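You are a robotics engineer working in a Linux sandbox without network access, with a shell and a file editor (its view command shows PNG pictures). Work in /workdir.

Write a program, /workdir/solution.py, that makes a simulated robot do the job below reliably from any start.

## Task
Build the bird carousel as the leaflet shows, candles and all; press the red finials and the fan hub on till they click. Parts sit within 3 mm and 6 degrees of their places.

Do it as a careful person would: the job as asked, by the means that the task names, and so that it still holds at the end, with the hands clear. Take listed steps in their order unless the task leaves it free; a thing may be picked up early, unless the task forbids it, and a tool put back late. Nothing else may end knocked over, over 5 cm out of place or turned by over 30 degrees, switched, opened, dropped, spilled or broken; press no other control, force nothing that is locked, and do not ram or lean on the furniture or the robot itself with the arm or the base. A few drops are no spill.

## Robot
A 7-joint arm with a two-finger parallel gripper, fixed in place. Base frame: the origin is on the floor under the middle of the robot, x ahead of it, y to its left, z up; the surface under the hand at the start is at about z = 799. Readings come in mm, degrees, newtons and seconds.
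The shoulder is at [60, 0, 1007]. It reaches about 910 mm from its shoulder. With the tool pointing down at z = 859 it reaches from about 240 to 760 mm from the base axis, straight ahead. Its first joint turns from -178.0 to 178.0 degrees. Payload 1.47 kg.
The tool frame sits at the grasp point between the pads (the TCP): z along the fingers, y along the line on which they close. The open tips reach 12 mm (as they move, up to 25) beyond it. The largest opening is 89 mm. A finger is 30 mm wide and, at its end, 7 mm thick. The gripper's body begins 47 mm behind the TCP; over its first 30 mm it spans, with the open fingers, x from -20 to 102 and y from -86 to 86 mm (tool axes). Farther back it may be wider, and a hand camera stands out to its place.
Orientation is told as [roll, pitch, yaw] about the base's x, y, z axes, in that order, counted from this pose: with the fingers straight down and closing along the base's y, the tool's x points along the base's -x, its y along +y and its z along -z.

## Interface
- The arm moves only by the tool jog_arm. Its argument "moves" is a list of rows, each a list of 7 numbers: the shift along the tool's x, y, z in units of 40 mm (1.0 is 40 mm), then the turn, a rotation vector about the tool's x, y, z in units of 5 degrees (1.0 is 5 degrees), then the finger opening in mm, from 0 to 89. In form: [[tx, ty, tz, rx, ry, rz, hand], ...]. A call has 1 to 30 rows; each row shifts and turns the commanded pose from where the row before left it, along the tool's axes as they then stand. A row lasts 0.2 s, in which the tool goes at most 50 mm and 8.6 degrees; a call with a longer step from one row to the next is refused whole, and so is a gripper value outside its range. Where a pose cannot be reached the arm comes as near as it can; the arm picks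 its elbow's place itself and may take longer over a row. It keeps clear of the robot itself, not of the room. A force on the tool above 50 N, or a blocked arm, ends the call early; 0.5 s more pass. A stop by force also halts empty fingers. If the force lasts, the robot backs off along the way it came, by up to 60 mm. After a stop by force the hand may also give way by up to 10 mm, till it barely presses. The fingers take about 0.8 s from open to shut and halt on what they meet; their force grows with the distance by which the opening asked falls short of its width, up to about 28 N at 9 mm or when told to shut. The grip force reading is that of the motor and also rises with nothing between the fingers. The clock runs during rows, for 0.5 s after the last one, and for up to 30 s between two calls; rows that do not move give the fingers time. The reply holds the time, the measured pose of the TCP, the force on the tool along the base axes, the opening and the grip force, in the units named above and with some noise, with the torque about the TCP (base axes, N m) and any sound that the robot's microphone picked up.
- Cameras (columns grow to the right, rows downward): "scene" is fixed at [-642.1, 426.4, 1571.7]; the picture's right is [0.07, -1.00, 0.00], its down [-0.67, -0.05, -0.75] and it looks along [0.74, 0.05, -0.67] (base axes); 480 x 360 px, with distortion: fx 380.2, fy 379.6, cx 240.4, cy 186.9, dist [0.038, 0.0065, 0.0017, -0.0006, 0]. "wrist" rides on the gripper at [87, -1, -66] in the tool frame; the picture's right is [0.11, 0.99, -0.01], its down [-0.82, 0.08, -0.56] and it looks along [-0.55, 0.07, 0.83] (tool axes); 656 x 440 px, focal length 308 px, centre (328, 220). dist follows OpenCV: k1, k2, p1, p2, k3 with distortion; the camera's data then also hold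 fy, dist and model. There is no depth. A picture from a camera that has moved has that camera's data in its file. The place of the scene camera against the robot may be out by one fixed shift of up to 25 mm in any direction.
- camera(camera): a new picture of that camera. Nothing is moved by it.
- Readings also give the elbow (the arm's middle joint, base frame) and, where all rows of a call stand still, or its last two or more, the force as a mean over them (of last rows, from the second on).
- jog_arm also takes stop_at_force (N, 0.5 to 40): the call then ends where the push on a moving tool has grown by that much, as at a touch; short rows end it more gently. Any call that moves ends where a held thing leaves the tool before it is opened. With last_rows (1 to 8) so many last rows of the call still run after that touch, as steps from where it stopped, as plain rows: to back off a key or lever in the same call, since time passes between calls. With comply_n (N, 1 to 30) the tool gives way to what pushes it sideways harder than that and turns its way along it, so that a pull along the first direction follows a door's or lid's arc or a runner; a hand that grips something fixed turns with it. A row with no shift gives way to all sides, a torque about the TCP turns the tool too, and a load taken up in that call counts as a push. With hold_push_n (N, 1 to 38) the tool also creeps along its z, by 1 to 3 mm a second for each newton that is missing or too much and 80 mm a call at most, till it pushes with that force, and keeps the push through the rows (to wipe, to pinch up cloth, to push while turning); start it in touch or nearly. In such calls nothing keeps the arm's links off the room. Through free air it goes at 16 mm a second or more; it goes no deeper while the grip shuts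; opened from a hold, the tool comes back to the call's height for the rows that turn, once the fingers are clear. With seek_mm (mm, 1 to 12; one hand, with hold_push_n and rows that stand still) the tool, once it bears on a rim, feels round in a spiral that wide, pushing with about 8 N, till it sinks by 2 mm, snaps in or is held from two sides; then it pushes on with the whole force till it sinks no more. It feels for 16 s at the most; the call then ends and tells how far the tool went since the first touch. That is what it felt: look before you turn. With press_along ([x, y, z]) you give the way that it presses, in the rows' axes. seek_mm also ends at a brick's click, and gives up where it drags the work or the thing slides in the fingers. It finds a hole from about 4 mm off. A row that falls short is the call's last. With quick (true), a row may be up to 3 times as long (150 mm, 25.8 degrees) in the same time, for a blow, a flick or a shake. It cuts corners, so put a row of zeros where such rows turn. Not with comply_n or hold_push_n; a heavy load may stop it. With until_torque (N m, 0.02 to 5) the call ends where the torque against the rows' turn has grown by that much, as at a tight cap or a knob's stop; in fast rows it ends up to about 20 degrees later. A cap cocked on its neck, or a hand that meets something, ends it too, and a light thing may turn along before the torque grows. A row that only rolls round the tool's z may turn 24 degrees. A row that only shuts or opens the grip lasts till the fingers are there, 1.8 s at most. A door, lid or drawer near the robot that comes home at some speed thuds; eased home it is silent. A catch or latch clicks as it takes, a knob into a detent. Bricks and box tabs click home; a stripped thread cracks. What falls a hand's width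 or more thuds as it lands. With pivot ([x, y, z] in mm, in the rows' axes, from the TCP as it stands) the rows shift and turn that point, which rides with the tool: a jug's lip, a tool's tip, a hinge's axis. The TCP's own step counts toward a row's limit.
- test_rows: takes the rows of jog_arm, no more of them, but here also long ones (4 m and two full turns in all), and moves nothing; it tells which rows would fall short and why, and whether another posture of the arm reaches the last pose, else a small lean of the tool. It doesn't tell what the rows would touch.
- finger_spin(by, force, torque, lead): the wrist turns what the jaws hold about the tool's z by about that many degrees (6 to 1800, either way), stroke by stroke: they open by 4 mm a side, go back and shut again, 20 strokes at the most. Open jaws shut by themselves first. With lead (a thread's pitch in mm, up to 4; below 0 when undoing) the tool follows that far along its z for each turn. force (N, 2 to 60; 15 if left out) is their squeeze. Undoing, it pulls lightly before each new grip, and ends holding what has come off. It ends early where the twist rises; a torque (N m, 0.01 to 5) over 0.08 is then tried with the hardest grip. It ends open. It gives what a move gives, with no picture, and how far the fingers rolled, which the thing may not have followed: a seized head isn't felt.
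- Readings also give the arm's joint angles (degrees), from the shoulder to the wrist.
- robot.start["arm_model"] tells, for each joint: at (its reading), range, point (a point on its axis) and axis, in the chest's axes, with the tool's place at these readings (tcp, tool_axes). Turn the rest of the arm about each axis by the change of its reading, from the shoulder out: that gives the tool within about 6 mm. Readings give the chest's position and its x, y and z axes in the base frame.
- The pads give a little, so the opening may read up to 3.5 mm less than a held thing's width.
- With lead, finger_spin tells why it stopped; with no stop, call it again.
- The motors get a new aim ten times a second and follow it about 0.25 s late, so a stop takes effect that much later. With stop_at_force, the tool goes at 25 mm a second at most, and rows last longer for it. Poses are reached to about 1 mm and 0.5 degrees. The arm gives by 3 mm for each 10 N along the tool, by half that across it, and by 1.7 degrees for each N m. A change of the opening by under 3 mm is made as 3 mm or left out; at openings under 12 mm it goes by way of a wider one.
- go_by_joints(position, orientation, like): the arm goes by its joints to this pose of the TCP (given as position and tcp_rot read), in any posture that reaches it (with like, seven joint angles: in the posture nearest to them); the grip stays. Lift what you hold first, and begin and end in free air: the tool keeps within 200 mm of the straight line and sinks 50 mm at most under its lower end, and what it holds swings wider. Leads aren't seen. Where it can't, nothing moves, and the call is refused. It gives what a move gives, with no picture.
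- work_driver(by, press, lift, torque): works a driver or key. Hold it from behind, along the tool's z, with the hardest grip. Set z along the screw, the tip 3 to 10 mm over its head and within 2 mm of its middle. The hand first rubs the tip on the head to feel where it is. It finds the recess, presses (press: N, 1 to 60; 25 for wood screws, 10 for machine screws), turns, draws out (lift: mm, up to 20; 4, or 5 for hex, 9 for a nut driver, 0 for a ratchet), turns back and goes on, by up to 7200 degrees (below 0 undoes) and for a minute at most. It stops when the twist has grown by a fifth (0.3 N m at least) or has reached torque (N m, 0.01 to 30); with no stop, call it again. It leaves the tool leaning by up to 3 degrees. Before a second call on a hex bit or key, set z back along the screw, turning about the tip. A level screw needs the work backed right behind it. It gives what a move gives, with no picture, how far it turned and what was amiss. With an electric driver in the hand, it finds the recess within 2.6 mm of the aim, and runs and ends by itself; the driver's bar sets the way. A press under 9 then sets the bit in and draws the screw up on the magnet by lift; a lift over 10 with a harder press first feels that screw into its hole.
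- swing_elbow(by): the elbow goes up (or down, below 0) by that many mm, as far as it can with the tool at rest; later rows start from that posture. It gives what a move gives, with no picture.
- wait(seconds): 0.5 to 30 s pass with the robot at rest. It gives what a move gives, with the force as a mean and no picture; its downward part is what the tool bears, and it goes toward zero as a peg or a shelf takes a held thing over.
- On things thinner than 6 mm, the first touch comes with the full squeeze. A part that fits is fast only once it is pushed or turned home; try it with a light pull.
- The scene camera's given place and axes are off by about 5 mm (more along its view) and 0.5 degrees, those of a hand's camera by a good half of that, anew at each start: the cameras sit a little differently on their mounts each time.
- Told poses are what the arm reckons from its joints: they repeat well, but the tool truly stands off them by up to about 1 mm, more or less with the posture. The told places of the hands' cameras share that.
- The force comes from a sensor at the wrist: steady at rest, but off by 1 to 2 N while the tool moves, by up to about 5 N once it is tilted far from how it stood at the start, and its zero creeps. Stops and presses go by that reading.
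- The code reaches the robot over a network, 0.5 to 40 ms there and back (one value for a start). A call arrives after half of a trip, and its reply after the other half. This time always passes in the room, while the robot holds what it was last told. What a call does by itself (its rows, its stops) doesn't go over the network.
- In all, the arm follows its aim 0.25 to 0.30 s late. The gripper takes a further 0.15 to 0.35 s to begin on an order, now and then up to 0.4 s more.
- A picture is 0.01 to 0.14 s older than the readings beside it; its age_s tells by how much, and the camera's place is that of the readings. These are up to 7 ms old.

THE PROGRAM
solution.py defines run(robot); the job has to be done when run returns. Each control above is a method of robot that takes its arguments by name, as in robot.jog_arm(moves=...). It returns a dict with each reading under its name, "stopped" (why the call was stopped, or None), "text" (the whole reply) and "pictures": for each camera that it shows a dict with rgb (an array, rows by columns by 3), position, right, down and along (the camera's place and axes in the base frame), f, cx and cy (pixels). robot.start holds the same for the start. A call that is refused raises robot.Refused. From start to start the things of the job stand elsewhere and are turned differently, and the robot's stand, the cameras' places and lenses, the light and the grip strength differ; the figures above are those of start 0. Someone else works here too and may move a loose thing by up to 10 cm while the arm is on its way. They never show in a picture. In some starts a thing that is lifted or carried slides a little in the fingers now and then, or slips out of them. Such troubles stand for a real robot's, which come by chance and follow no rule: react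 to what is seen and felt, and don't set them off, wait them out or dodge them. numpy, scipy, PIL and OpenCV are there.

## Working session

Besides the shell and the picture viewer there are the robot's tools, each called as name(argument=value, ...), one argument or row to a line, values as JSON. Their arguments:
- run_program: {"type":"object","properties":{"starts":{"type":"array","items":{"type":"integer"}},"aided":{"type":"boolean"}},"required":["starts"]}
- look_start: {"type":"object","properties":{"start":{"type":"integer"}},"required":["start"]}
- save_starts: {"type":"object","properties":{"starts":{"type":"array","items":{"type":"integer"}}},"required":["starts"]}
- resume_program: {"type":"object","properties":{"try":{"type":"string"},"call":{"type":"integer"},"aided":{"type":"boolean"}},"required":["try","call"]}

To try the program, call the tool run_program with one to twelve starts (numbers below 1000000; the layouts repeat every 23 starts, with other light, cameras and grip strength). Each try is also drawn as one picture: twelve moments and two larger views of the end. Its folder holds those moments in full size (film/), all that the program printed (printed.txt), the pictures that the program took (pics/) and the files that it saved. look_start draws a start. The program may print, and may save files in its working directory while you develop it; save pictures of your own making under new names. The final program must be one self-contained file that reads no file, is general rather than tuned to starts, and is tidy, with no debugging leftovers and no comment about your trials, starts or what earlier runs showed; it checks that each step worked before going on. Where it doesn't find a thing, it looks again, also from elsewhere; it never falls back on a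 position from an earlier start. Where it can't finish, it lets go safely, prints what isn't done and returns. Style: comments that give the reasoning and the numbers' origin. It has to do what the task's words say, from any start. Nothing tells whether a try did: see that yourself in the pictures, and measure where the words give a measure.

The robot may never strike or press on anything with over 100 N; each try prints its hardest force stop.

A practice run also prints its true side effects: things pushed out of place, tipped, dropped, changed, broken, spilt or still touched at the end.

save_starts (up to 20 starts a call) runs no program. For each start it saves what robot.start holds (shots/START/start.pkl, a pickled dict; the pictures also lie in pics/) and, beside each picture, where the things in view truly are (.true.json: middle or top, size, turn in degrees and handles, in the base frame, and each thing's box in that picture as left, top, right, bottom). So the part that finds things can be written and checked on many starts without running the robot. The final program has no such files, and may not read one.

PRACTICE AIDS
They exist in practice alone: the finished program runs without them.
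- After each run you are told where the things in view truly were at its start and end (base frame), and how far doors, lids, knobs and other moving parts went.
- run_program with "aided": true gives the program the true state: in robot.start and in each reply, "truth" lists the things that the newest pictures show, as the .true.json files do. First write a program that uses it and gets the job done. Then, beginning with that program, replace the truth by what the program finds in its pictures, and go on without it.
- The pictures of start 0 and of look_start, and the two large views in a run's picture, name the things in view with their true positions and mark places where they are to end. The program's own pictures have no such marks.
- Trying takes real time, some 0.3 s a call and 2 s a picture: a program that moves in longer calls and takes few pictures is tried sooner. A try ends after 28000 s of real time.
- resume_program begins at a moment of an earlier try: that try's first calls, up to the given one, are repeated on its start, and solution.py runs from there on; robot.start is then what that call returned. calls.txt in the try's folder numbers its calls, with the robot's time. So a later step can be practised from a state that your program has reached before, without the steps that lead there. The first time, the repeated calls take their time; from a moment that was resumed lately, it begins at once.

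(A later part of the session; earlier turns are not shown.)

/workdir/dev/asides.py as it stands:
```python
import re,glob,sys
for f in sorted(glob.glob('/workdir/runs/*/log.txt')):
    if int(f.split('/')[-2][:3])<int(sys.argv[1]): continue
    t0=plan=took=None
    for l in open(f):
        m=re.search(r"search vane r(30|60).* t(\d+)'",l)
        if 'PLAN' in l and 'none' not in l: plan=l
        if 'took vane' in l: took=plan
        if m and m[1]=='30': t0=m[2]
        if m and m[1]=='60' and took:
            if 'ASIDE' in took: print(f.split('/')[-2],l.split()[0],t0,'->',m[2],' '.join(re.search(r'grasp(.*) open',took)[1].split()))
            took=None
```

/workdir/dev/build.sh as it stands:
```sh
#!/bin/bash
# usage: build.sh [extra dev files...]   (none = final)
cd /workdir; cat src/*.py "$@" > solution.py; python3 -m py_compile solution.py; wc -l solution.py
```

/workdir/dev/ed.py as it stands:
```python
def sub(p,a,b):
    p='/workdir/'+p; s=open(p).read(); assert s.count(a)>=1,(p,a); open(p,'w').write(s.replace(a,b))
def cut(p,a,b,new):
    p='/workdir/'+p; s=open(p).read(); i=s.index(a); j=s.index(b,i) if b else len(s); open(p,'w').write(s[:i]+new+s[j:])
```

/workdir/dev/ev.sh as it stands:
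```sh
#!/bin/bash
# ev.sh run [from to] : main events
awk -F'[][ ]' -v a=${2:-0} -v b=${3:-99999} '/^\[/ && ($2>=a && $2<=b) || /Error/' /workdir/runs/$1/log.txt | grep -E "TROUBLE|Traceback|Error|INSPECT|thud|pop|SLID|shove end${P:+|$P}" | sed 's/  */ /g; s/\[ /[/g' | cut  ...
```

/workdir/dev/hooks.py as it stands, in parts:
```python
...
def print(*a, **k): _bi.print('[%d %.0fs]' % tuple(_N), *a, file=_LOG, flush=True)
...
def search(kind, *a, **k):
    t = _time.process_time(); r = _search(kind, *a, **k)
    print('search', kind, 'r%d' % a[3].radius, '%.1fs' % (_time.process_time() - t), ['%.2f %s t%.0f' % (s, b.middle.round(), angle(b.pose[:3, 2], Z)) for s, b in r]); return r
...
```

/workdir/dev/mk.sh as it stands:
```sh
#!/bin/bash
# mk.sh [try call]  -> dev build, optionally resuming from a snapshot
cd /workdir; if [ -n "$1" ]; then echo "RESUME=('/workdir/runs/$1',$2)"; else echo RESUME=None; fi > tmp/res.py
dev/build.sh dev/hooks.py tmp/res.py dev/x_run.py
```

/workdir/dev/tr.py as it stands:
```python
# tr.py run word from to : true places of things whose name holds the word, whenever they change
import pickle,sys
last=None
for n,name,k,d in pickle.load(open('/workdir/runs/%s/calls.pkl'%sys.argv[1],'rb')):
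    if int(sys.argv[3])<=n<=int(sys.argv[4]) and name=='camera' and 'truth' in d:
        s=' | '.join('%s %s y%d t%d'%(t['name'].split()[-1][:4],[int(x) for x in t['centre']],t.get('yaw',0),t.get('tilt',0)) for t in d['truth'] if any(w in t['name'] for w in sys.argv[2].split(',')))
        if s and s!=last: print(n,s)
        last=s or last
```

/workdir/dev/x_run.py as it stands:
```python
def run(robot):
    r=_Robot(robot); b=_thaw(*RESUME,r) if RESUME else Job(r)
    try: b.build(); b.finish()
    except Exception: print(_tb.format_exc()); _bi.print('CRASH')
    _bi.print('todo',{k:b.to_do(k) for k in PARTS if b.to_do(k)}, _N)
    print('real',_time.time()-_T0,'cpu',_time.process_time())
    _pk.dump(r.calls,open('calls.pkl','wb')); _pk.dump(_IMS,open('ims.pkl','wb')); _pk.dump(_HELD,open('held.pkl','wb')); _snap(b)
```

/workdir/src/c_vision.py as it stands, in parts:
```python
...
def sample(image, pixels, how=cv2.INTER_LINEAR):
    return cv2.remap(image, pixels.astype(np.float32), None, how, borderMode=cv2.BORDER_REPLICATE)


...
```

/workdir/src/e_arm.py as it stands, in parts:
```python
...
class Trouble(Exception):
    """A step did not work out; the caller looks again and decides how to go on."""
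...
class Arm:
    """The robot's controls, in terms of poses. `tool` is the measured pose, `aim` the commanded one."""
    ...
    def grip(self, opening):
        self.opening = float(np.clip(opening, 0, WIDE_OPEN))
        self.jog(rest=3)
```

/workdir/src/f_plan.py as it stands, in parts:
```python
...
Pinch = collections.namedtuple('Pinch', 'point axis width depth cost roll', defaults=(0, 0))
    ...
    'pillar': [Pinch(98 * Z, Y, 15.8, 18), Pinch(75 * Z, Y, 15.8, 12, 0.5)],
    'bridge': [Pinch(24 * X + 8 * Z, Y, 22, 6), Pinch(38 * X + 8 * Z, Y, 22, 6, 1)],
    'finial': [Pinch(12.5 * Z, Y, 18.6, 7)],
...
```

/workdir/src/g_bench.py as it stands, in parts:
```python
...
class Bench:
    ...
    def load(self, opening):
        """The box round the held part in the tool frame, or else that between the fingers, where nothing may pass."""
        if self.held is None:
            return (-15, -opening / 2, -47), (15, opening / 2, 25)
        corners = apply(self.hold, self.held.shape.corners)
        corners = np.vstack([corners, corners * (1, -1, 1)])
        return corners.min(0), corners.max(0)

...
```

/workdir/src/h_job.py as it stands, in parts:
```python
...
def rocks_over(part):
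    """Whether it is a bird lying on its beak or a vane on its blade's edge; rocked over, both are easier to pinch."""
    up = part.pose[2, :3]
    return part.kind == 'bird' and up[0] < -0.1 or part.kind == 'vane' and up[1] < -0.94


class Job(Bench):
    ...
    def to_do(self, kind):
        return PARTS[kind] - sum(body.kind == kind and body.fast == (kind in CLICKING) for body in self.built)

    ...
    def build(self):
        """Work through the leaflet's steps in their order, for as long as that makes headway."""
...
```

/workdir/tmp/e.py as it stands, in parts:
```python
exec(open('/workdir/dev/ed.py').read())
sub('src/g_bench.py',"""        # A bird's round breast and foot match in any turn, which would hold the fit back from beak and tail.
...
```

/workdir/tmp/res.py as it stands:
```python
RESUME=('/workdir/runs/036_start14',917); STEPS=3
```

```bash
cd /workdir && cat > dev/slips.py <<'E'
import re,glob,sys,pickle,numpy as np
n=0
for f in sorted(glob.glob('/workdir/runs/*/log.txt')):
    run=f.split('/')[-2]
    if int(run[:3])<int(sys.argv[1]): continue
    took=None; L=open(f).read().split('\n'); n+=sum(' took ' in l for l in L)
    for i,l in enumerate(L):
        if ' took ' in l: took=l
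        if 'left the tool' in l or 'INJECT' in l:
            after=[x for x in L[i:] if re.search(r'search \w+ r(120|60|40)',x)][:1]
            print(run,' '.join(took.split()[:4]) if took else '',l.split()[:2],[re.sub(r'.*s \[','[',' '.join(x.split())) for x in after])
print(n,'takes')
E
python3 dev/slips.py 12
```

```text
012_start22 [113 164s] took bird ['[114', '165s]'] []
012_start22 [113 164s] took bird ['<run_path>.Trouble:', 'stopped'] []
022_start10 [296 426s] took bridge ['[297', '428s]'] ["['0.82 [453. 150. 810.] t0', '0.18 [-195. 368. 810.] t0']"]
022_start10 [296 426s] took bridge ['[297', '428s]'] ["['0.82 [453. 150. 810.] t0', '0.18 [-195. 368. 810.] t0']"]
022_start10 [296 426s] took bridge ['[297', '428s]'] ["['0.82 [453. 150. 810.] t0', '0.18 [-195. 368. 810.] t0']"]
022_start10 [334 473s] took bridge ['[335', '475s]'] ["['0.83 [451. 147. 810.] t1', '0.21 [ 15. 679. 811.] t1', '0.15 [-194. 463. 810.] t1']"]
022_start10 [334 473s] took bridge ['[335', '475s]'] ["['0.83 [451. 147. 810.] t1', '0.21 [ 15. 679. 811.] t1', '0.15 [-194. 463. 810.] t1']"]
022_start10 [334 473s] took bridge ['[335', '475s]'] ["['0.83 [451. 147. 810.] t1', '0.21 [ 15. 679. 811.] t1', '0.15 [-194. 463. 810.] t1']"]
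022_start2 [153 242s] took bird ['[274', '439s]'] ["['0.79 [537. 2. 819.] t1']"]
022_start2 [492 767s] took bridge ['[493', '769s]'] ["['0.79 [367. 196. 805.] t0', '0.37 [-43. 689. 804.] t0']"]
022_start2 [492 767s] took bridge ['[493', '769s]'] ["['0.79 [367. 196. 805.] t0', '0.37 [-43. 689. 804.] t0']"]
022_start2 [492 767s] took bridge ['[493', '769s]'] ["['0.79 [367. 196. 805.] t0', '0.37 [-43. 689. 804.] t0']"]
023_start2 [71 101s] took turntable ['[72', '103s]'] []
023_start2 [71 101s] took turntable ['[72', '103s]'] []
023_start2 [71 101s] took turntable ['[72', '103s]'] []
024_start9 [162 272s] took bird ['[165', '276s]'] ["['0.08 [-166. 469. 826.] t0', '0.07 [-207. 453. 826.] t0']"]
024_start9 [162 272s] took bird ['[165', '276s]'] ["['0.08 [-166. 469. 826.] t0', '0.07 [-207. 453. 826.] t0']"]
024_start9 [162 272s] took bird ['[165', '276s]'] ["['0.08 [-166. 469. 826.] t0', '0.07 [-207. 453. 826.] t0']"]
026_start2 [851 1374s] took vane ['[855', '1379s]'] ["['0.74 [494. 129. 810.] t78', '0.33 [-242. 360. 822.] t13']"]
026_start2 [851 1374s] took vane ['[855', '1379s]'] ["['0.74 [494. 129. 810.] t78', '0.33 [-242. 360. 822.] t13']"]
026_start2 [851 1374s] took vane ['[855', '1379s]'] ["['0.74 [494. 129. 810.] t78', '0.33 [-242. 360. 822.] t13']"]
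031_start12 [210 431s] took bird ['[213', '464s]'] ["['0.23 [-188. 385. 812.] t0', '0.16 [-215. 395. 812.] t0']"]
031_start12 [210 431s] took bird ['[213', '464s]'] ["['0.23 [-188. 385. 812.] t0', '0.16 [-215. 395. 812.] t0']"]
031_start12 [210 431s] took bird ['[213', '464s]'] ["['0.23 [-188. 385. 812.] t0', '0.16 [-215. 395. 812.] t0']"]
031_start12 [438 810s] took bird ['[441', '815s]'] ["['0.23 [ 726. -147. 812.] t0', '0.19 [-188. 385. 812.] t0', '0.17 [-215. 393. 813.] t0']"]
031_start12 [438 810s] took bird ['[441', '815s]'] ["['0.23 [ 726. -147. 812.] t0', '0.19 [-188. 385. 812.] t0', '0.17 [-215. 393. 813.] t0']"]
031_start12 [438 810s] took bird ['[441', '815s]'] ["['0.23 [ 726. -147. 812.] t0', '0.19 [-188. 385. 812.] t0', '0.17 [-215. 393. 813.] t0']"]
031_start3 [71 108s] took turntable ['[79', '119s]'] ["['0.23 [324. 328. 884.] t21', '0.22 [318. 294. 885.] t23']"]
031_start3 [71 108s] took turntable ['[79', '119s]'] ["['0.23 [324. 328. 884.] t21', '0.22 [318. 294. 885.] t23']"]
031_start3 [71 108s] took turntable ['[79', '119s]'] ["['0.23 [324. 328. 884.] t21', '0.22 [318. 294. 885.] t23']"]
031_start5 [347 600s] took bridge ['[348', '602s]'] ["['0.83 [502. 213. 801.] t0', '0.26 [-240. 316. 801.] t1']"]
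031_start5 [347 600s] took bridge ['[348', '602s]'] ["['0.83 [502. 213. 801.] t0', '0.26 [-240. 316. 801.] t1']"]
031_start5 [347 600s] took bridge ['[348', '602s]'] ["['0.83 [502. 213. 801.] t0', '0.26 [-240. 316. 801.] t1']"]
031_start5 [928 1622s] took vane ['[934', '1632s]'] ["['0.79 [651. 8. 807.] t80', '0.33 [171. 657. 813.] t178']"]
031_start5 [928 1622s] took vane ['[934', '1632s]'] ["['0.79 [651. 8. 807.] t80', '0.33 [171. 657. 813.] t178']"]
031_start5 [928 1622s] took vane ['[934', '1632s]'] ["['0.79 [651. 8. 807.] t80', '0.33 [171. 657. 813.] t178']"]
031_start6 [93 172s] took bird ['[97', '181s]'] ["['0.15 [-169. 360. 818.] t0', '0.14 [-229. 408. 819.] t0']"]
031_start6 [93 172s] took bird ['[97', '181s]'] ["['0.15 [-169. 360. 818.] t0', '0.14 [-229. 408. 819.] t0']"]
031_start6 [93 172s] took bird ['[97', '181s]'] ["['0.15 [-169. 360. 818.] t0', '0.14 [-229. 408. 819.] t0']"]
036_start14 [466 754s] took bridge ['[467', '755s]'] ["['0.82 [520. 51. 810.] t0', '0.35 [ 14. 726. 810.] t0', '0.32 [-240. 346. 810.] t0']"]
036_start14 [466 754s] took bridge ['[467', '755s]'] ["['0.82 [520. 51. 810.] t0', '0.35 [ 14. 726. 810.] t0', '0.32 [-240. 346. 810.] t0']"]
036_start14 [466 754s] took bridge ['[467', '755s]'] ["['0.82 [520. 51. 810.] t0', '0.35 [ 14. 726. 810.] t0', '0.32 [-240. 346. 810.] t0']"]
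036_start14 [937 1504s] took vane ['[953', '1523s]'] ["['0.68 [653. 6. 815.] t79']"]
036_start15 [355 588s] took pillar ['[359', '595s]'] ["['0.20 [452. 266. 865.] t1', '0.18 [430. 266. 865.] t1']"]
036_start15 [355 588s] took pillar ['[359', '595s]'] ["['0.20 [452. 266. 865.] t1', '0.18 [430. 266. 865.] t1']"]
036_start15 [355 588s] took pillar ['[359', '595s]'] ["['0.20 [452. 266. 865.] t1', '0.18 [430. 266. 865.] t1']"]
583 takes
```

```bash
cd /workdir && sed -i "s/if 'left the tool' in l or/if 'left the tool' in l and 'TEXT' in l or/" dev/slips.py; for x in "036_start14 466" "031_start5 347" "022_start10 296" "022_start10 334" "022_start2 492"; do set -- $x; grep -B400 "^\[$2 .*took" runs/$1/log.txt | grep -E "PLAN [0-9]" | tail -1 | sed 's/  */ /g' | cut -c1-140; python3 - $1 $2 <<'E'
import pickle,sys
C=pickle.load(open('runs/%s/calls.pkl'%sys.argv[1],'rb')); n0=int(sys.argv[2])
for n,name,k,d in C:
    if n0<=n<=n0+1: print('  ',n,d['position'],d['finger_gap'],d['finger_force'],str(d['stopped'])[:40],[(t['centre'],t['tilt']) for t in d.get('truth',[]) if 'bridge' in t['name']])
E
done; echo; for f in runs/03[16]*/log.txt; do grep -B300 "took bridge" $f | grep -E "PLAN [0-9].*w 2[0-9]" | tail -1 | sed 's/  */ /g' | cut -c1-120; done
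```

```text
[458 738s] PLAN 0.0s seat grasp [24.48 0. 27.16] z[ 0. 0. -1.] yaw 180.0 w 22.4 costs 0.0 0.9 0.0 lean 0 0 open 18 [ 9. 9. 0. 130. 0. 40. 63
   466 [509.5, 70.4, 830.7] 22.4 24.6 None [([523.0, 51.0, 809.0], 0)]
   467 [509.7, 71.0, 861.6] 6.0 0.1 stopped in row 5: the held thing left th [([519.0, 51.0, 809.0], 0)]
[338 584s] PLAN 0.1s seat grasp [26.02 0. 27.64] z[ 0. 0. -1.] yaw 180.0 w 23.8 costs 0.0 0.7 0.2 lean 0 0 open 18 [ 23. 18. 0. 119. 0. 42. 
   347 [525.2, 199.6, 822.4] 24.0 27.5 None [([502.0, 213.0, 801.0], 0)]
   348 [525.0, 199.5, 866.9] 7.6 0.1 stopped in row 6: the held thing left th [([502.0, 213.0, 801.0], 0)]
[287 412s] PLAN 0.1s seat grasp [23.05 0. 28.22] z[ 0. 0. -1.] yaw 180.0 w 21.1 costs 0.2 0.7 0.0 lean 0 0 open 18 [ 18. 4. 0. 137. -0. 39. 
   296 [466.6, 132.5, 833.0] 21.1 27.9 None []
   297 [466.2, 132.2, 878.5] 5.5 0.1 stopped in row 7: the held thing left th []
[326 458s] PLAN 0.1s seat grasp [23.05 0. 28.22] z[ 0. 0. -1.] yaw 180.0 w 21.1 costs 0.2 0.8 0.0 lean 0 0 open 18 [ 18. 4. 0. 137. -0. 39. 
   334 [465.7, 131.6, 832.5] 21.1 27.6 None []
   335 [465.6, 131.2, 869.3] 5.5 0.0 stopped in row 5: the held thing left th []
[483 753s] PLAN 0.1s seat grasp [23.25 0. 28.28] z[ 0. 0. -1.] yaw 180.0 w 21.3 costs 0.2 0.5 0.0 lean 1 0 open 18 [ 29. -7. 0. 150. 0. 38. 
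   492 [368.4, 175.6, 827.9] 21.3 28.2 None []
   493 [369.1, 175.6, 872.2] 4.5 0.0 stopped in row 6: the held thing left th []

[509 774s] PLAN 0.1s seat grasp [25.79 0. 29.07] z[ 0. 0. -1.] yaw 180.0 w 23.6 costs 0.3 0.3 0.0 lean 0 0 open 18 [ 25.
[378 636s] PLAN 0.0s seat grasp [26.02 0. 27.64] z[ 0. 0. -1.] yaw 180.0 w 23.8 costs 0.0 0.6 0.2 lean 0 0 open 18 [ 28.
[413 698s] PLAN 0.1s seat grasp [22.36 0. 28.01] z[ 0. 0. -1.] yaw 180.0 w 20.5 costs 0.3 0.9 0.0 lean 1 0 open 10 [ 4. 
[413 726s] PLAN 0.1s seat grasp [23.74 0. 28.43] z[ 0. 0. -1.] yaw 180.0 w 21.8 costs 0.3 0.5 0.0 lean 1 0 open 18 [ 24.
[394 657s] PLAN 0.1s seat grasp [24.12 0. 28.55] z[ 0. 0. -1.] yaw 180.0 w 22.1 costs 0.3 0.3 0.0 lean 0 0 open 18 [ -4.
[495 784s] PLAN 0.0s seat grasp [24.48 0. 27.16] z[ 0. 0. -1.] yaw 180.0 w 22.4 costs 0.0 0.9 0.0 lean 0 0 open 18 [ 9. 
[480 743s] PLAN 0.1s seat grasp [22.55 0. 28.07] z[ 0. 0. -1.] yaw 180.0 w 20.7 costs 0.3 0.5 0.0 lean 0 0 open 18 [ 33.
[352 547s] PLAN 0.1s seat grasp [25.27 0. 28.91] z[ 0. 0. -1.] yaw 180.0 w 23.2 costs 0.3 0.3 0.0 lean 1 0 open 18 [-10.
[411 630s] PLAN 0.1s seat grasp [23.9 0. 28.48] z[ 0. 0. -1.] yaw 180.0 w 21.9 costs 0.3 0.6 0.0 lean 1 0 open 18 [ 31. 
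[393 636s] PLAN 0.1s seat grasp [24.65 0. 28.72] z[ 0. 0. -1.] yaw 180.0 w 22.6 costs 0.3 0.3 0.0 lean 0 0 open 18 [ 3. 
```

```bash
cd /workdir && for f in runs/0{22,24,31,36}*/log.txt; do grep -A2 "took bridge" $f | sed 's/  */ /g' | grep -E "took|held bridge|left the" | cut -d' ' -f3- | cut -c1-80 | tr '\n' '|'; echo; done
```

```text
took bridge gap 20.4 width 20.5 off [-0.36 -0.28 0.95]|refit_held bridge m 0.90 d [-0.06 -0.01 -0.42] r [-0.03 0.2 0.05] -> [370.55 40.|refit_held bridge m 0.90 d [-0.05 -0. -0.45] r [-0.04 0.21 0.05] -> [370.54 40.9|
took bridge gap 23.8 width 23.8 off [ 0.77 0.57 -0.5 ]|refit_held bridge m 0.90 d [ 0.18 0.03 -0.06] r [-0.09 0.1 -0.09] -> [438.66 102|refit_held bridge m 0.90 d [ 0.18 0.03 -0.07] r [-0.09 0.1 -0.09] -> [438.66 102|
took bridge gap 21.1 width 21.1 off [-0.44 0.15 0.18]|TEXT jog_arm stopped in row 7: the held thing left the tool; the commanded pose |TROUBLE stopped in row 7: the held thing left the tool; the commanded pose is no|took bridge gap 21.1 width 21.1 off [ 0.15 -0.42 0.65]|TEXT jog_arm stopped in row 5: the held thing left the tool; the commanded pose |TROUBLE stopped in row 5: the held thing left the tool; the commanded pose is no|took bridge gap 21.1 width 21.1 off [0.09 0.25 0.34]|refit_held bridge m 0.90 d [ 0.11 -0.01 0.38] r [ 0.05 -0.17 0.24] -> [450.95 14|refit_held bridge m 0.90 d [ 0.11 -0.01 0.41] r [ 0.06 -0.19 0.23] -> [450.95 14|
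took bridge gap 21.3 width 21.3 off [0.33 0.3 0.02]|TEXT jog_arm stopped in row 6: the held thing left the tool; the commanded pose |TROUBLE stopped in row 6: the held thing left the tool; the commanded pose is no|took bridge gap 21.3 width 21.3 off [ 0.37 -0.27 -0.23]|refit_held bridge m 0.87 d [-0.06 0.08 1.41] r [ 0.04 -1.64 0.07] -> [367.18 196|refit_held bridge m 0.87 d [-0.09 0.07 1.56] r [ 0.07 -1.74 0.06] -> [367.19 196|
took bridge gap 23.8 width 23.6 off [ 0.34 -0.79 0.05]|refit_held bridge m 0.88 d [-0.16 -0.5 -0.37] r [0.03 0.06 0.03] -> [467.99 131.|refit_held bridge m 0.88 d [-0.09 -0.49 -0.43] r [0.03 0.07 0.03] -> [467.98 131|
took bridge gap 20.4 width 20.5 off [ 2.21 -0.52 0.05]|refit_held bridge m 0.81 d [-0.05 0.04 -0.3 ] r [ 0.02 -0.19 0.01] -> [449.82 49|refit_held bridge m 0.83 d [ 0.22 0.05 -0.52] r [ 0.03 -0.01 0.03] -> [449.97 49|
took bridge gap 20.4 width 20.5 off [-0.37 0.65 1.14]|held bridge m 0.88 gap 20.4 foot [ 0.44 -0.07 -0.14] r [0.06 0.36 0.04] |held bridge m 0.88 gap 20.4 foot [-0.05 0.03 0.03] r [-0.02 0.01 -0.05] |
took bridge gap 20.9 width 20.7 off [0.81 0.87 1.28]|held bridge m 0.92 gap 20.9 foot [ 0.33 -0.03 -0.05] r [ 0.03 0.17 -0.05] |held bridge m 0.83 gap 20.9 foot [-0. 0.06 -0.05] r [-0.01 0.07 0.06] |
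took bridge gap 21.3 width 21.3 off [ 0.85 -0.33 0.31]|held bridge m 0.88 gap 21.3 foot [0.07 0.16 0.41] r [ 0.11 -0.17 0.17] |held bridge m 0.85 gap 21.3 foot [ 0.07 0.03 -0.08] r [ 0.01 0.05 -0.03] |
took bridge gap 20.4 width 20.5 off [-0.67 -0.27 0.18]|held bridge m 0.88 gap 20.4 foot [-0.05 0.24 0.06] r [-0.04 0.15 0.16] |held bridge m 0.86 gap 20.4 foot [ 0.08 -0.04 -0.13] r [ 0.04 0.04 -0.06] |
took bridge gap 21.6 width 21.7 off [-0.37 0.87 0.52]|held bridge m 0.89 gap 21.6 foot [-0.49 0.14 0.16] r [ 0.14 -0.2 -0.1 ] |held bridge m 0.89 gap 21.6 foot [-0.01 0.03 -0.04] r [-0.01 0.06 0.05] |


took bridge gap 23.6 width 23.6 off [ 0.86 -0.05 0.51]|held bridge m 0.87 gap 23.6 foot [ 0. -0.05 0.22] r [ 0.01 -0.19 0.05] |held bridge m 0.92 gap 23.6 foot [ 0.07 -0.02 -0.03] r [-0.02 0.04 -0.02] |
took bridge gap 24.0 width 23.8 off [-1. -1.22 0.05]|TEXT jog_arm stopped in row 6: the held thing left the tool; the commanded pose |TROUBLE stopped in row 6: the held thing left the tool; the commanded pose is no|took bridge gap 23.5 width 23.8 off [0.36 0.37 1.15]|held bridge m 0.89 gap 23.5 foot [-0.05 -0.13 0.24] r [ 0.02 -0.02 -0.09] |held bridge m 0.87 gap 23.5 foot [ 0.05 0.05 -0.01] r [-0.01 -0.04 0.03] |

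took bridge gap 20.4 width 20.5 off [0.53 0.41 0.15]|held bridge m 0.87 gap 20.4 foot [ 0.04 0.09 -0.04] r [-0.02 -0.12 0.01] |held bridge m 0.83 gap 20.4 foot [ 0.16 -0.02 -0.13] r [0.01 0.12 0.02] |
took bridge gap 22.0 width 21.8 off [ 0.47 0.25 -0.29]|held bridge m 0.90 gap 22.0 foot [ 0.15 -0.07 -0.02] r [-0.13 -0.04 0.06] |held bridge m 0.86 gap 21.7 foot [ 0.23 0.01 -0.13] r [ 0. -0.01 -0.01] |
took bridge gap 21.9 width 22.1 off [0.31 0.24 0.56]|held bridge m 0.92 gap 21.9 foot [-0.09 -0.07 -0.22] r [-0.05 0.11 -0.02] |held bridge m 0.92 gap 21.9 foot [-0.01 -0.01 -0.02] r [-0.01 0.03 -0.02] |
took bridge gap 5.6 width 22.4 off [0.2 0.01 1.05]|took bridge gap 22.4 width 22.4 off [0.99 1.23 0.7 ]|TEXT jog_arm stopped in row 5: the held thing left the tool; the commanded pose |TROUBLE stopped in row 5: the held thing left the tool; the commanded pose is no|took bridge gap 22.4 width 22.4 off [-0.32 -0.57 -0.58]|held bridge m 0.89 gap 22.4 foot [0.38 0.2 0.25] r [0.04 0.57 0.35] |held bridge m 0.89 gap 22.4 foot [ 0.01 -0.04 -0.04] r [ 0.03 0.01 -0.09] |
took bridge gap 20.7 width 20.7 off [0. 0.19 0.49]|held bridge m 0.92 gap 20.7 foot [-0.1 -0.09 -0.08] r [-0.04 0. -0.09] |held bridge m 0.91 gap 20.7 foot [-0.64 0.01 7.45] r [ 0. -5.77 0.03] SLID|
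took bridge gap 23.2 width 23.2 off [-0.13 0.4 0.25]|held bridge m 0.81 gap 23.2 foot [-0.68 0.13 0.35] r [-0.08 -0.2 -0.15] |held bridge m 0.84 gap 23.2 foot [-0.13 0.04 2.34] r [ 0.08 -3.37 0.06] |
took bridge gap 22.1 width 21.9 off [ 0.88 -0.39 0.52]|held bridge m 0.91 gap 22.1 foot [-0.13 0.19 0.03] r [ 0.16 -0.33 0.04] |held bridge m 0.89 gap 22.1 foot [-0.01 0.04 -0.04] r [-0.01 0.05 -0.06] |
took bridge gap 22.4 width 22.6 off [ 0.26 -0.56 -1.04]|held bridge m 0.90 gap 22.4 foot [-0.09 -0.07 0.02] r [-0. -0.29 -0. ] |held bridge m 0.88 gap 22.4 foot [-0.04 -0.07 -0.03] r [0.01 0.04 0.01] |
```

```bash
cd /workdir && python3 - <<'E'
exec(open('dev/ed.py').read())
sub('src/f_plan.py',"[Pinch(24 * X + 8 * Z, Y, 22, 6), Pinch(38 * X + 8 * Z, Y, 22, 6, 1)]","[Pinch(x * X + 8 * Z, Y, 22, 6, x / 12) for x in (0, 24, 38)]")
E
dev/mk.sh
```

```text
2261 solution.py
```

run_program(
  starts=[19,20,21,22,2,5],
  aided=true,
)

```text
start 19: the program ran to its end; ended at 1161 s after 759 calls; force stops 0; side effects: none; picture: runs/038_start19/film.png
truly, at the start (base frame, mm): carousel turntable middle [474.0, 241.0, 870.0], turned 114.0 degrees; little blue bird middle [720.0, 124.0, 813.0], turned 174.0 degrees; little blue bird middle [508.0, 351.0, 813.0], turned -104.0 degrees; turned pillar middle [543.0, 197.0, 859.0], turned -154.0 degrees; turned pillar middle [573.0, 164.0, 859.0], turned -60.0 degrees; bridge bar middle [478.0, 67.0, 801.0], turned -41.0 degrees; fan vane middle [183.0, 307.0, 801.0], turned 104.0 degrees; fan vane middle [143.0, 541.0, 815.0], turned 148.0 degrees; fan vane middle [178.0, 598.0, 815.0], turned 148.0 degrees; fan vane middle [101.0, 406.0, 801.0], turned 116.0 degrees; fan vane middle [233.0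, 486.0, 815.0], turned -32.0 degrees; fan vane middle [394.0, 445.0, 801.0], turned -67.0 degrees; little red candle middle [510.0, 167.0, 826.0], turned -100.0 degrees; little red candle middle [540.0, 134.0, 826.0], turned 82.0 degrees; little red candle middle [570.0, 101.0, 826.0], turned -20.0 degrees; little red candle middle [603.0, 131.0, 826.0], turned 59.0 degrees
truly, at the end (base frame, mm): carousel turntable middle [320.0, 278.0, 883.0], turned -97.0 degrees; little blue bird middle [293.0, 281.0, 854.0], turned -95.0 degrees; little blue bird middle [347.0, 275.0, 854.0], turned 81.0 degrees; turned pillar middle [315.0, 218.0, 872.0], turned -105.0 degrees; turned pillar middle [326.0, 337.0, 872.0], turned 69.0 degrees; bridge bar middle [321.0, 278.0, 918.0], turned -95.0 degrees; fan vane middle [360.0, 248.0, 960.0], turned -37.0 degrees; fan vane middle [327.0, 327.0, 960.0], turned 83.0 degrees; fan vane middle [315.0, 229.0, 960.0], turned -97.0 degrees; fan vane middle [275.0, 259.0, 960.0], turned -157.0 degrees; fan vane middle [366.0, 297.0, 960.0], turned 23.0 degrees; fan vane middle [281.0, 308.0, 960.0], turned 143.0 degrees; little red candle middle [278.0, 322.0, 840.0], turned 176.0 degrees; little red candle middle [270.0, 243.0, 839.0], turned -86.0 degrees; red finial middle [315.0, 218.0, 934.0], turned 162.0 degrees; red finial middle [326.0, 337.0, 934.0], turned -21.0 degrees
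todo {} [759, 1160.8]

start 20: the program ran to its end; ended at 1083 s after 743 calls; force stops 0; side effects: none; picture: runs/038_start20/film.png
truly, at the start (base frame, mm): carousel turntable middle [525.0, 112.0, 872.0], turned -18.0 degrees; little blue bird middle [591.0, -100.0, 811.0], turned 131.0 degrees; little blue bird middle [480.0, 293.0, 811.0], turned 165.0 degrees; turned pillar middle [600.0, 67.0, 860.0], turned -151.0 degrees; turned pillar middle [632.0, 33.0, 860.0], turned -133.0 degrees; bridge bar middle [446.0, 37.0, 798.0], turned 114.0 degrees; fan vane middle [151.0, 372.0, 813.0], turned 138.0 degrees; fan vane middle [199.0, 425.0, 813.0], turned 138.0 degrees; fan vane middle [279.0, 506.0, 799.0], turned -41.0 degrees; fan vane middle [214.0, 305.0, 814.0], turned 0.0 degrees; fan vane middle [281.0, 350.0, 813.0], turned -42.0 degrees; fan vane middle [329.0, 402.0, 813.0], turned -42.0 degrees; little red candle middle [565.0, 35.0, 825.0], turned 109.0 degrees; little red candle middle [598.0, 1.0, 825.0], turned 127.0 degrees; little red candle middle [630.0, -34.0, 825.0], turned -60.0 degrees; little red candle middle [664.0, -1.0, 825.0], turned 161.0 degrees
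truly, at the end (base frame, mm): carousel turntable middle [378.0, 234.0, 885.0], turned 131.0 degrees; little blue bird middle [357.0, 216.0, 854.0], turned -51.0 degrees; little blue bird middle [399.0, 253.0, 854.0], turned 128.0 degrees; turned pillar middle [338.0, 283.0, 874.0], turned 51.0 degrees; turned pillar middle [417.0, 185.0, 874.0], turned -76.0 degrees; bridge bar middle [378.0, 234.0, 922.0], turned -52.0 degrees; fan vane middle [326.0, 225.0, 966.0], turned -170.0 degrees; fan vane middle [429.0, 243.0, 966.0], turned 10.0 degrees; fan vane middle [360.0, 185.0, 966.0], turned -110.0 degrees; fan vane middle [395.0, 284.0, 966.0], turned 70.0 degrees; fan vane middle [344.0, 274.0, 966.0], turned 130.0 degrees; fan vane middle [412.0, 194.0, 966.0], turned -50.0 degrees; little red candle middle [390.0, 298.0, 839.0], turned -50.0 degrees; little red candle middle [443.0, 233.0, 839.0], turned -103.0 degrees; little red candle middle [313.0, 235.0, 839.0], turned -143.0 degrees; little red candle middle [365.0, 171.0, 839.0], turned 123.0 degrees
todo {} [743, 1083.3]

start 21: the program ran to its end; ended at 1352 s after 874 calls; force stops 0; side effects: none; picture: runs/038_start21/film.png
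truly, at the start (base frame, mm): carousel turntable middle [343.0, 320.0, 873.0], turned -84.0 degrees; little blue bird middle [73.0, 346.0, 815.0], turned 129.0 degrees; little blue bird middle [385.0, 128.0, 815.0], turned -172.0 degrees; turned pillar middle [420.0, 283.0, 862.0], turned 14.0 degrees; turned pillar middle [454.0, 253.0, 862.0], turned -163.0 degrees; bridge bar middle [517.0, 62.0, 801.0], turned -32.0 degrees; fan vane middle [147.0, 505.0, 802.0], turned -147.0 degrees; fan vane middle [-44.0, 577.0, 816.0], turned 134.0 degrees; fan vane middle [5.0, 625.0, 816.0], turned 134.0 degrees; fan vane middle [-97.0, 522.0, 816.0], turned -125.0 degrees; fan vane middle [32.0, 499.0, 816.0], turned -46.0 degrees; fan vane middle [270.0, 491.0, 802.0], turned 106.0 degrees; little red candle middle [389.0, 249.0, 828.0], turned -158.0 degrees; little red candle middle [424.0, 218.0, 828.0], turned -39.0 degrees; little red candle middle [458.0, 188.0, 828.0], turned 14.0 degrees; little red candle middle [489.0, 222.0, 828.0], turned -78.0 degrees
truly, at the end (base frame, mm): carousel turntable middle [202.0, 387.0, 887.0], turned -20.0 degrees; little blue bird middle [211.0, 413.0, 856.0], turned 158.0 degrees; little blue bird middle [193.0, 361.0, 856.0], turned -21.0 degrees; turned pillar middle [145.0, 411.0, 875.0], turned -110.0 degrees; turned pillar middle [259.0, 362.0, 875.0], turned -54.0 degrees; bridge bar middle [202.0, 386.0, 922.0], turned -23.0 degrees; fan vane middle [241.0, 419.0, 966.0], turned 40.0 degrees; fan vane middle [163.0, 354.0, 966.0], turned -140.0 degrees; fan vane middle [154.0, 405.0, 966.0], turned 160.0 degrees; fan vane middle [250.0, 369.0, 966.0], turned -20.0 degrees; fan vane middle [210.0, 336.0,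 966.0], turned -80.0 degrees; fan vane middle [194.0, 437.0, 966.0], turned 100.0 degrees; little red candle middle [258.0, 416.0, 841.0], turned 32.0 degrees; little red candle middle [183.0, 448.0, 841.0], turned -143.0 degrees; little red candle middle [220.0, 326.0, 841.0], turned 34.0 degrees; little red candle middle [145.0, 358.0, 841.0], turned 142.0 degrees
todo {} [874, 1351.9]

start 22: the program ran to its end; ended at 1142 s after 756 calls; force stops 0; side effects: none; picture: runs/038_start22/film.png
truly, at the start (base frame, mm): carousel turntable middle [437.0, -20.0, 876.0], turned 126.0 degrees; little blue bird middle [573.0, 38.0, 824.0], turned 97.0 degrees; little blue bird middle [554.0, -67.0, 824.0], turned 119.0 degrees; turned pillar middle [511.0, 170.0, 870.0], turned -136.0 degrees; turned pillar middle [538.0, 134.0, 870.0], turned -128.0 degrees; bridge bar middle [318.0, 72.0, 811.0], turned -21.0 degrees; fan vane middle [50.0, 421.0, 826.0], turned 131.0 degrees; fan vane middle [100.0, 465.0, 826.0], turned 131.0 degrees; fan vane middle [150.0, 509.0, 826.0], turned 131.0 degrees; fan vane middle [120.0, 342.0, 826.0], turned -49.0 degrees; fan vane middle [170.0, 386.0, 826.0], turned -49.0 degrees; fan vane middle [220.0, 430.0, 826.0], turned -49.0 degrees; little red candle middle [476.0, 143.0, 837.0], turned -70.0 degrees; little red candle middle [502.0, 107.0, 837.0], turned 138.0 degrees; little red candle middle [529.0, 71.0, 837.0], turned 77.0 degrees; little red candle middle [565.0, 98.0, 837.0], turned 90.0 degrees
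truly, at the end (base frame, mm): carousel turntable middle [294.0, 291.0, 894.0], turned -75.0 degrees; little blue bird middle [268.0, 284.0, 864.0], turned -75.0 degrees; little blue bird middle [321.0, 298.0, 864.0], turned 101.0 degrees; turned pillar middle [306.0, 233.0, 883.0], turned 41.0 degrees; turned pillar middle [282.0, 349.0, 883.0], turned -31.0 degrees; bridge bar middle [295.0, 291.0, 928.0], turned 101.0 degrees; fan vane middle [342.0, 277.0, 970.0], turned -16.0 degrees; fan vane middle [330.0, 325.0, 970.0], turned 44.0 degrees; fan vane middle [306.0, 243.0, 970.0], turned -76.0 degrees; fan vane middle [247.0, 305.0, 970.0], turned 164.0 degrees; fan vane middle [283.0, 339.0, 970.0], turned 104.0 degrees; fan vane middle [259.0, 257.0, 970.0], turned -136.0 degrees; little red candle middle [332.0, 339.0, 850.0], turned 147.0 degrees; little red candle middle [240.0, 320.0, 850.0], turned 43.0 degrees; little red candle middle [256.0, 243.0, 850.0], turned 43.0 degrees; red finial middle [306.0, 233.0, 944.0], turned -78.0 degrees
todo {} [756, 1141.5]

start 2: the program ran to its end; ended at 1506 s after 922 calls; force stops 0; side effects: none; picture: runs/038_start2/film.png
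truly, at the start (base frame, mm): carousel turntable middle [433.0, 293.0, 878.0], turned 84.0 degrees; little blue bird middle [535.0, -19.0, 819.0], turned 148.0 degrees; little blue bird middle [708.0, 286.0, 819.0], turned 33.0 degrees; turned pillar middle [512.0, 259.0, 866.0], turned -30.0 degrees; turned pillar middle [548.0, 230.0, 866.0], turned 67.0 degrees; bridge bar middle [362.0, 197.0, 805.0], turned -76.0 degrees; fan vane middle [24.0, 579.0, 810.0], turned -137.0 degrees; fan vane middle [129.0, 599.0, 820.0], turned 107.0 degrees; fan vane middle [196.0, 619.0, 820.0], turned 107.0 degrees; fan vane middle [93.0, 473.0, 820.0], turned -73.0 degrees; fan vane middle [160.0, 493.0, 820.0], turned -73.0 degrees; fan vane middle [227.0, 513.0, 820.0], turned -73.0 degrees; little red candle middle [482.0, 223.0, 832.0], turned -173.0 degrees; little red candle middle [518.0, 194.0, 832.0], turned -99.0 degrees; little red candle middle [555.0, 165.0, 832.0], turned 167.0 degrees; little red candle middle [584.0, 201.0, 832.0], turned 60.0 degrees
truly, at the end (base frame, mm): carousel turntable middle [335.0, 407.0, 891.0], turned -1.0 degrees; little blue bird middle [335.0, 379.0, 860.0], turned -2.0 degrees; little blue bird middle [336.0, 435.0, 860.0], turned 178.0 degrees; turned pillar middle [397.0, 406.0, 880.0], turned 119.0 degrees; turned pillar middle [273.0, 408.0, 880.0], turned -21.0 degrees; bridge bar middle [335.0, 407.0, 927.0], turned 179.0 degrees; fan vane middle [386.0, 405.0, 971.0], turned -2.0 degrees; fan vane middle [284.0, 409.0, 971.0], turned 178.0 degrees; fan vane middle [359.0, 362.0, 971.0], turned -62.0 degrees; fan vane middle [362.0, 451.0, 971.0], turned 58.0 degrees; fan vane middle [308.0, 363.0, 971.0],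 turned -122.0 degrees; fan vane middle [311.0, 452.0, 971.0], turned 118.0 degrees; little red candle middle [293.0, 359.0, 846.0], turned 167.0 degrees; little red candle middle [377.0, 455.0, 845.0], turned 79.0 degrees; little red candle middle [295.0, 457.0, 846.0], turned 6.0 degrees; little red candle middle [375.0, 357.0, 845.0], turned 74.0 degrees
todo {} [922, 1505.6]

start 5: the program ran to its end; ended at 1175 s after 767 calls; force stops 0; side effects: none; picture: runs/038_start5/film.png
truly, at the start (base frame, mm): carousel turntable middle [699.0, 160.0, 877.0], turned 146.0 degrees; little blue bird middle [378.0, 539.0, 816.0], turned -150.0 degrees; little blue bird middle [671.0, 14.0, 816.0], turned 6.0 degrees; turned pillar middle [583.0, 313.0, 869.0], turned 79.0 degrees; turned pillar middle [623.0, 281.0, 869.0], turned -107.0 degrees; bridge bar middle [503.0, 214.0, 801.0], turned -30.0 degrees; fan vane middle [48.0, 503.0, 812.0], turned -25.0 degrees; fan vane middle [119.0, 595.0, 818.0], turned 138.0 degrees; fan vane middle [171.0, 653.0, 818.0], turned 138.0 degrees; fan vane middle [183.0, 427.0, 807.0], turned 58.0 degrees; fan vane middle [210.0, 513.0, 818.0], turned -42.0 degrees; fan vane middle [262.0, 571.0, 818.0], turned -42.0 degrees; little red candle middle [550.0, 272.0, 831.0], turned 110.0 degrees; little red candle middle [591.0, 240.0, 831.0], turned -108.0 degrees; little red candle middle [632.0, 208.0, 831.0], turned 97.0 degrees; little red candle middle [664.0, 249.0, 831.0], turned 58.0 degrees
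truly, at the end (base frame, mm): carousel turntable middle [349.0, 401.0, 897.0], turned -82.0 degrees; little blue bird middle [318.0, 396.0, 863.0], turned -82.0 degrees; little blue bird middle [380.0, 406.0, 863.0], turned 97.0 degrees; turned pillar middle [341.0, 471.0, 884.0], turned 69.0 degrees; turned pillar middle [356.0, 332.0, 884.0], turned 124.0 degrees; bridge bar middle [348.0, 401.0, 937.0], turned -84.0 degrees; fan vane middle [296.0, 423.0, 986.0], turned 157.0 degrees; fan vane middle [303.0, 366.0, 986.0], turned -142.0 degrees; fan vane middle [394.0, 436.0, 986.0], turned 38.0 degrees; fan vane middle [356.0, 344.0, 986.0], turned -82.0 degrees; fan vane middle [402.0, 379.0, 986.0], turned -23.0 degrees; fan vane middle [341.0, 458.0, 986.0], turned 98.0 degrees; little red candle middle [289.0, 441.0, 846.0], turned 62.0 degrees; little red candle middle [299.0, 350.0, 846.0], turned 1.0 degrees; little red candle middle [408.0, 362.0, 846.0], turned 37.0 degrees; red finial middle [341.0, 471.0, 956.0], turned -172.0 degrees
todo {} [767, 1175.1]
```

```bash
cd /workdir; for s in 19 20 21 22 2 5; do echo "== $s"; W=140 P="lower bridge [1-9]|lower \w+ [5-9] " dev/ev.sh 038_start$s | grep -v "INSPECT \[\]"; done; python3 dev/asides.py 38; python3 dev/slips.py 38
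```

```text
== 19
[539 851s] held vane m 0.73 gap 9.3 foot [-2.04 10.7 1.09] r [-35.43 -3.89 -1.04] SLID
== 20
[463 679s] TROUBLE the fingers did not close on a hub as they should
[471 690s] TROUBLE a hub is not where it was
[546 794s] held vane m 0.40 gap 9.9 foot [0.04 11.13 1.21] r [-30.55 0.75 -17.37] SLID
[553 804s] held vane m 0.61 gap 9.9 foot [1.38 0.21 0.21] r [-0.16 3.63 -0.07] SLID
== 21
[131 221s] held bird m 0.71 gap 15.7 foot [-0.35 3.05 -0.57] r [-5.66 -0.38 4.75] SLID
[160 262s] TROUBLE a bird did not stay in its place
[393 647s] TROUBLE stopped in row 7: the held thing left the tool; the commanded pose is now the measured one
[620 972s] held vane m 0.55 gap 9.6 foot [-1.38 11.56 1.4 ] r [-35.01 -3.38 -10.44] SLID
== 22
[639 970s] held vane m 0.64 gap 9.2 foot [0.35 0.23 -1.56] r [-0.11 1.31 0.2 ] SLID
== 2
[99 171s] TROUBLE the held thing left the tool; the commanded pose is now the measured one
[589 985s] held vane m 0.82 gap 6.0 foot [-0.2 0.1 1.47] r [0.09 2.23 0.2 ] SLID
[805 1334s] held vane m 0.67 gap 9.6 foot [0.84 -0.46 1.1 ] r [0.44 2.71 -0.34] SLID
== 5
[612 944s] held vane m 0.71 gap 10.8 foot [0.05 0.07 -0.52] r [-0.45 -0.78 -0.13] SLID
[644 989s] held vane m 0.71 gap 10.8 foot [1.22 -0.23 0.08] r [0.39 3.51 -0.23] SLID
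[674 1031s] held vane m 0.77 gap 10.8 foot [2.96 0.27 0.81] r [-0.77 7.46 0.06] SLID
[710 1085s] held vane m 0.76 gap 10.8 foot [2.1 -0.07 -0.65] r [0.57 3.84 0.31] SLID
038_start2 [615 129 -> 130 [ 0. 14.47 -24.76] z[ 0. -0.5 0.87] yaw -90.0 w 5.4 costs 0.5 1.1 38.4 lean 21 20
038_start2 [661 129 -> 11 [ 0. 18.78 -18.7 ] z[ 0. -1. 0.] yaw 90.0 w 5.4 costs 1.2 1.9 14.5 lean 39 60
038_start2 [712 169 -> 79 [ 0. -4.86 -27.84] z[0. 0.26 0.97] yaw -90.0 w 5.4 costs 0.0 0.3 7.5 lean 26 59
038_start5 [538 170 -> 79 [ 0. 0. -29.65] z[0. 0. 1.] yaw -90.0 w 6.1 costs 0.0 0.2 7.9 lean 10 66
038_start2 [95 164s] took bird ['[99', '171s]'] ["['0.66 [677. 235. 820.] t0', '0.13 [-170. 458. 819.] t0']"]
038_start21 [392 645s] took pillar ['[393', '647s]'] ["['0.72 [454. 253. 862.] t0', '0.32 [454. 237. 862.] t0']"]
131 takes
```

```bash
cd /workdir && W=150 P="press touch|search vane r(30|60)|took vane|PLAN [0-9].*seat" dev/ev.sh 038_start2 560 790 | tail -22; echo; W=150 P="press touch|search vane r(30|60)|took vane|PLAN [0-9].*seat" dev/ev.sh 038_start5 530 600; echo;  W=150 P="hub" dev/ev.sh 038_start20 450 475; python3 dev/tr.py 038_start20 hub 430 480
```

```text
[579 942s] search vane r30 1.5s ['0.78 [23. 579. 810.] t129']
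[587 983s] took vane gap 6.0 width 5.4 off [0.7 -0.53 0.48]
[589 985s] held vane m 0.82 gap 6.0 foot [-0.2 0.1 1.47] r [0.09 2.23 0.2 ] SLID
[615 1026s] search vane r60 2.1s ['0.79 [521. 19. 811.] t130']
[627 1041s] search vane r30 1.9s ['0.79 [521. 19. 810.] t129']
[635 1083s] took vane gap 5.7 width 5.4 off [-0.18 -0.12 0.84]
[661 1116s] search vane r60 1.7s ['0.82 [540. -0. 803.] t11']
[673 1128s] search vane r30 1.8s ['0.80 [539. 1. 811.] t169']
[681 1170s] took vane gap 6.0 width 5.4 off [0.72 -0.13 -0.23]
[712 1208s] search vane r60 1.8s ['0.80 [518. 20. 811.] t79']
[724 1220s] search vane r30 1.7s ['0.79 [518. 21. 811.] t79']
[724 1220s] PLAN 0.6s seat grasp [26.35 -21.61 5.97] z[0. 1. 0.] yaw 180.0 w 11.9 costs 0.8 2.3 3.9 lean 14 90 open 5 [8. 8. 0. 134. -23. 34. -43.] [2
[732 1234s] took vane gap 12.3 width 11.9 off [-0.08 -0.16 0.65]
[759 1271s] PLAN 0.1s seat grasp [15.04 0. 29.24] z[0. 0. -1.] yaw 180.0 w 9.4 costs 0.5 0.2 0.2 lean 1 0 open 18 [80. 18. 0. 114. -1. 47. -26.] [59. 
[767 1284s] took vane gap 9.6 width 9.4 off [-0.61 0.34 -0.89]
[788 1310s] PLAN 0.1s seat grasp [15.04 0. 29.24] z[0. 0. -1.] yaw 180.0 w 9.4 costs 0.5 0.1 0.2 lean 1 0 open 18 [73. 24. 0. 105. -1. 51. -33.] [59. 

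[538 838s] search vane r60 2.0s ['0.82 [638. 52. 807.] t79']
[550 851s] search vane r30 2.0s ['0.85 [638. 52. 806.] t78']
[550 851s] PLAN 0.4s seat grasp [30.97 -21.65 6.65] z[0. 1. 0.] yaw 180.0 w 13.3 costs 0.8 1.7 3.4 lean 14 90 open 5 [5. 22. 0. 117. 11. 29. -156.] [8
[558 865s] took vane gap 14.0 width 13.3 off [-0.61 -0.43 0.2 ]
[595 915s] search vane r30 2.3s ['0.78 [49. 503. 811.] t24']
[595 915s] PLAN 0.2s seat grasp [20.98 0. 28.11] z[-0.5 0. -0.87] yaw 180.0 w 10.5 costs 0.2 1.9 0.4 lean 36 30 open 18 [80. 29. 0. 104. 36. 67. -88.]

[460 672s] refit hub m 0.90 d [-0.67 0.1 0.59] r [-0.08 -0.23 -0.16] -> [729.01 155.52 792.43] z[0. 0. 1.] yaw 40.5
[460 672s] refit hub m 0.90 d [-0.67 0.1 0.59] r [-0.05 -0.22 14.83] -> [729.01 155.52 792.43] z[0. 0. 1.] yaw 40.5
[460 672s] refit hub m 0.89 d [-0.67 0.1 0.59] r [-0.11 -0.24 -15.15] -> [729. 155.53 792.43] z[0. 0. 1.] yaw 40.5
[460 672s] refit hub m 0.51 d [-0.76 0.04 0.41] r [-0.02 -0.1 -6.49] -> [728.9 155.47 792.25] z[0. 0. 1.] yaw 64.2
[460 672s] match hub m 0.88 d [-0.08 0.1 -0.15] r [-0.03 -0.06 0.05] -> [728.94 155.61 792.28] z[0. 0. 1.] yaw 40.6
[462 677s] took hub gap 30.8 width 47.3 off [-0.01 0.38 0.34]
[463 679s] TROUBLE the fingers did not close on a hub as they should
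[463 679s] Looking again: the fingers did not close on a hub as they should.
[471 690s] refit hub m 0.03 d [0.56 -2.28 -0.06] r [0.02 0. 4.9 ] -> [729.57 153.24 792.37] z[0. 0. 1.] yaw 45.4
[471 690s] refit hub m 0.02 d [0.04 -1.59 -0.02] r [-0. 0. -0.31] -> [729.05 153.92 792.41] z[0. 0. 1.] yaw 25.2
[471 690s] refit hub m 0.02 d [0.04 -1.84 0.02] r [-0.01 -0. -6.05] -> [729.05 153.68 792.45] z[0. 0. 1.] yaw 49.5
[471 690s] refit hub m 0.02 d [0.59 -2.79 -0.01] r [0. -0.01 -0.22] -> [729.6 152.73 792.42] z[0. 0. 1.] yaw 70.3
[471 690s] TROUBLE a hub is not where it was
[471 690s] Looking again: a hub is not where it was.
```

```bash
cd /workdir && cat > dev/x_drop.py <<'E'
import random as _random
_J = {}
_swing = Arm.swing_to
def _swing2(arm, way, joints):
    b = _J.get('job')
    if b and b.held and b.held.kind in _J['kinds'] and _J['rng'].random() < 1.3 / b.to_do(b.held.kind) ** 0.7:
        _J['kinds'].remove(b.held.kind)
        k = max(1, int(len(way) * _J['rng'].random()))
        _swing(arm, way[:k], joints[:k])
        o = arm.opening; print('INJECT', b.held.kind, (arm.tool @ b.hold)[:3, 3] - b.table * Z)
        arm.grip(arm.gap + 12); arm.grip(o)
        raise Trouble('injected drop')
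    return _swing(arm, way, joints)
Arm.swing_to = _swing2
_build = Job.build
def _build2(b):
    rng = _random.Random(SEED + int(abs(b.arm.tool[0, 3] * 10 + b.arm.tool[1, 3] * 1000)))
    _J.update(job=b, rng=rng, kinds=rng.sample(KINDS, NDROP)); print('WILL DROP', _J['kinds'])
    _build(b)
Job.build = _build2
_plan0 = Job.plan
def _plan3(b, part):
    p = _plan0(b, part)
    if p and part.kind == 'vane' and rocks_over(part) and not _J.get('rocked'):
        _J['rocked'] = True; return None
    return p
Job.plan = _plan3
E
cat > dev/mkd.sh <<'E'
#!/bin/bash
# mkd.sh seed ndrop "kinds..." -> dev build with injected drops
cd /workdir; echo "RESUME=None; SEED=$1; NDROP=$2; KINDS='${3:-turntable bird candle pillar bridge finial hub vane}'.split()" > tmp/res.py
dev/build.sh dev/hooks.py tmp/res.py dev/x_drop.py dev/x_run.py
E
chmod +x dev/mkd.sh; dev/mkd.sh 1 3
```

```text
2288 solution.py
```

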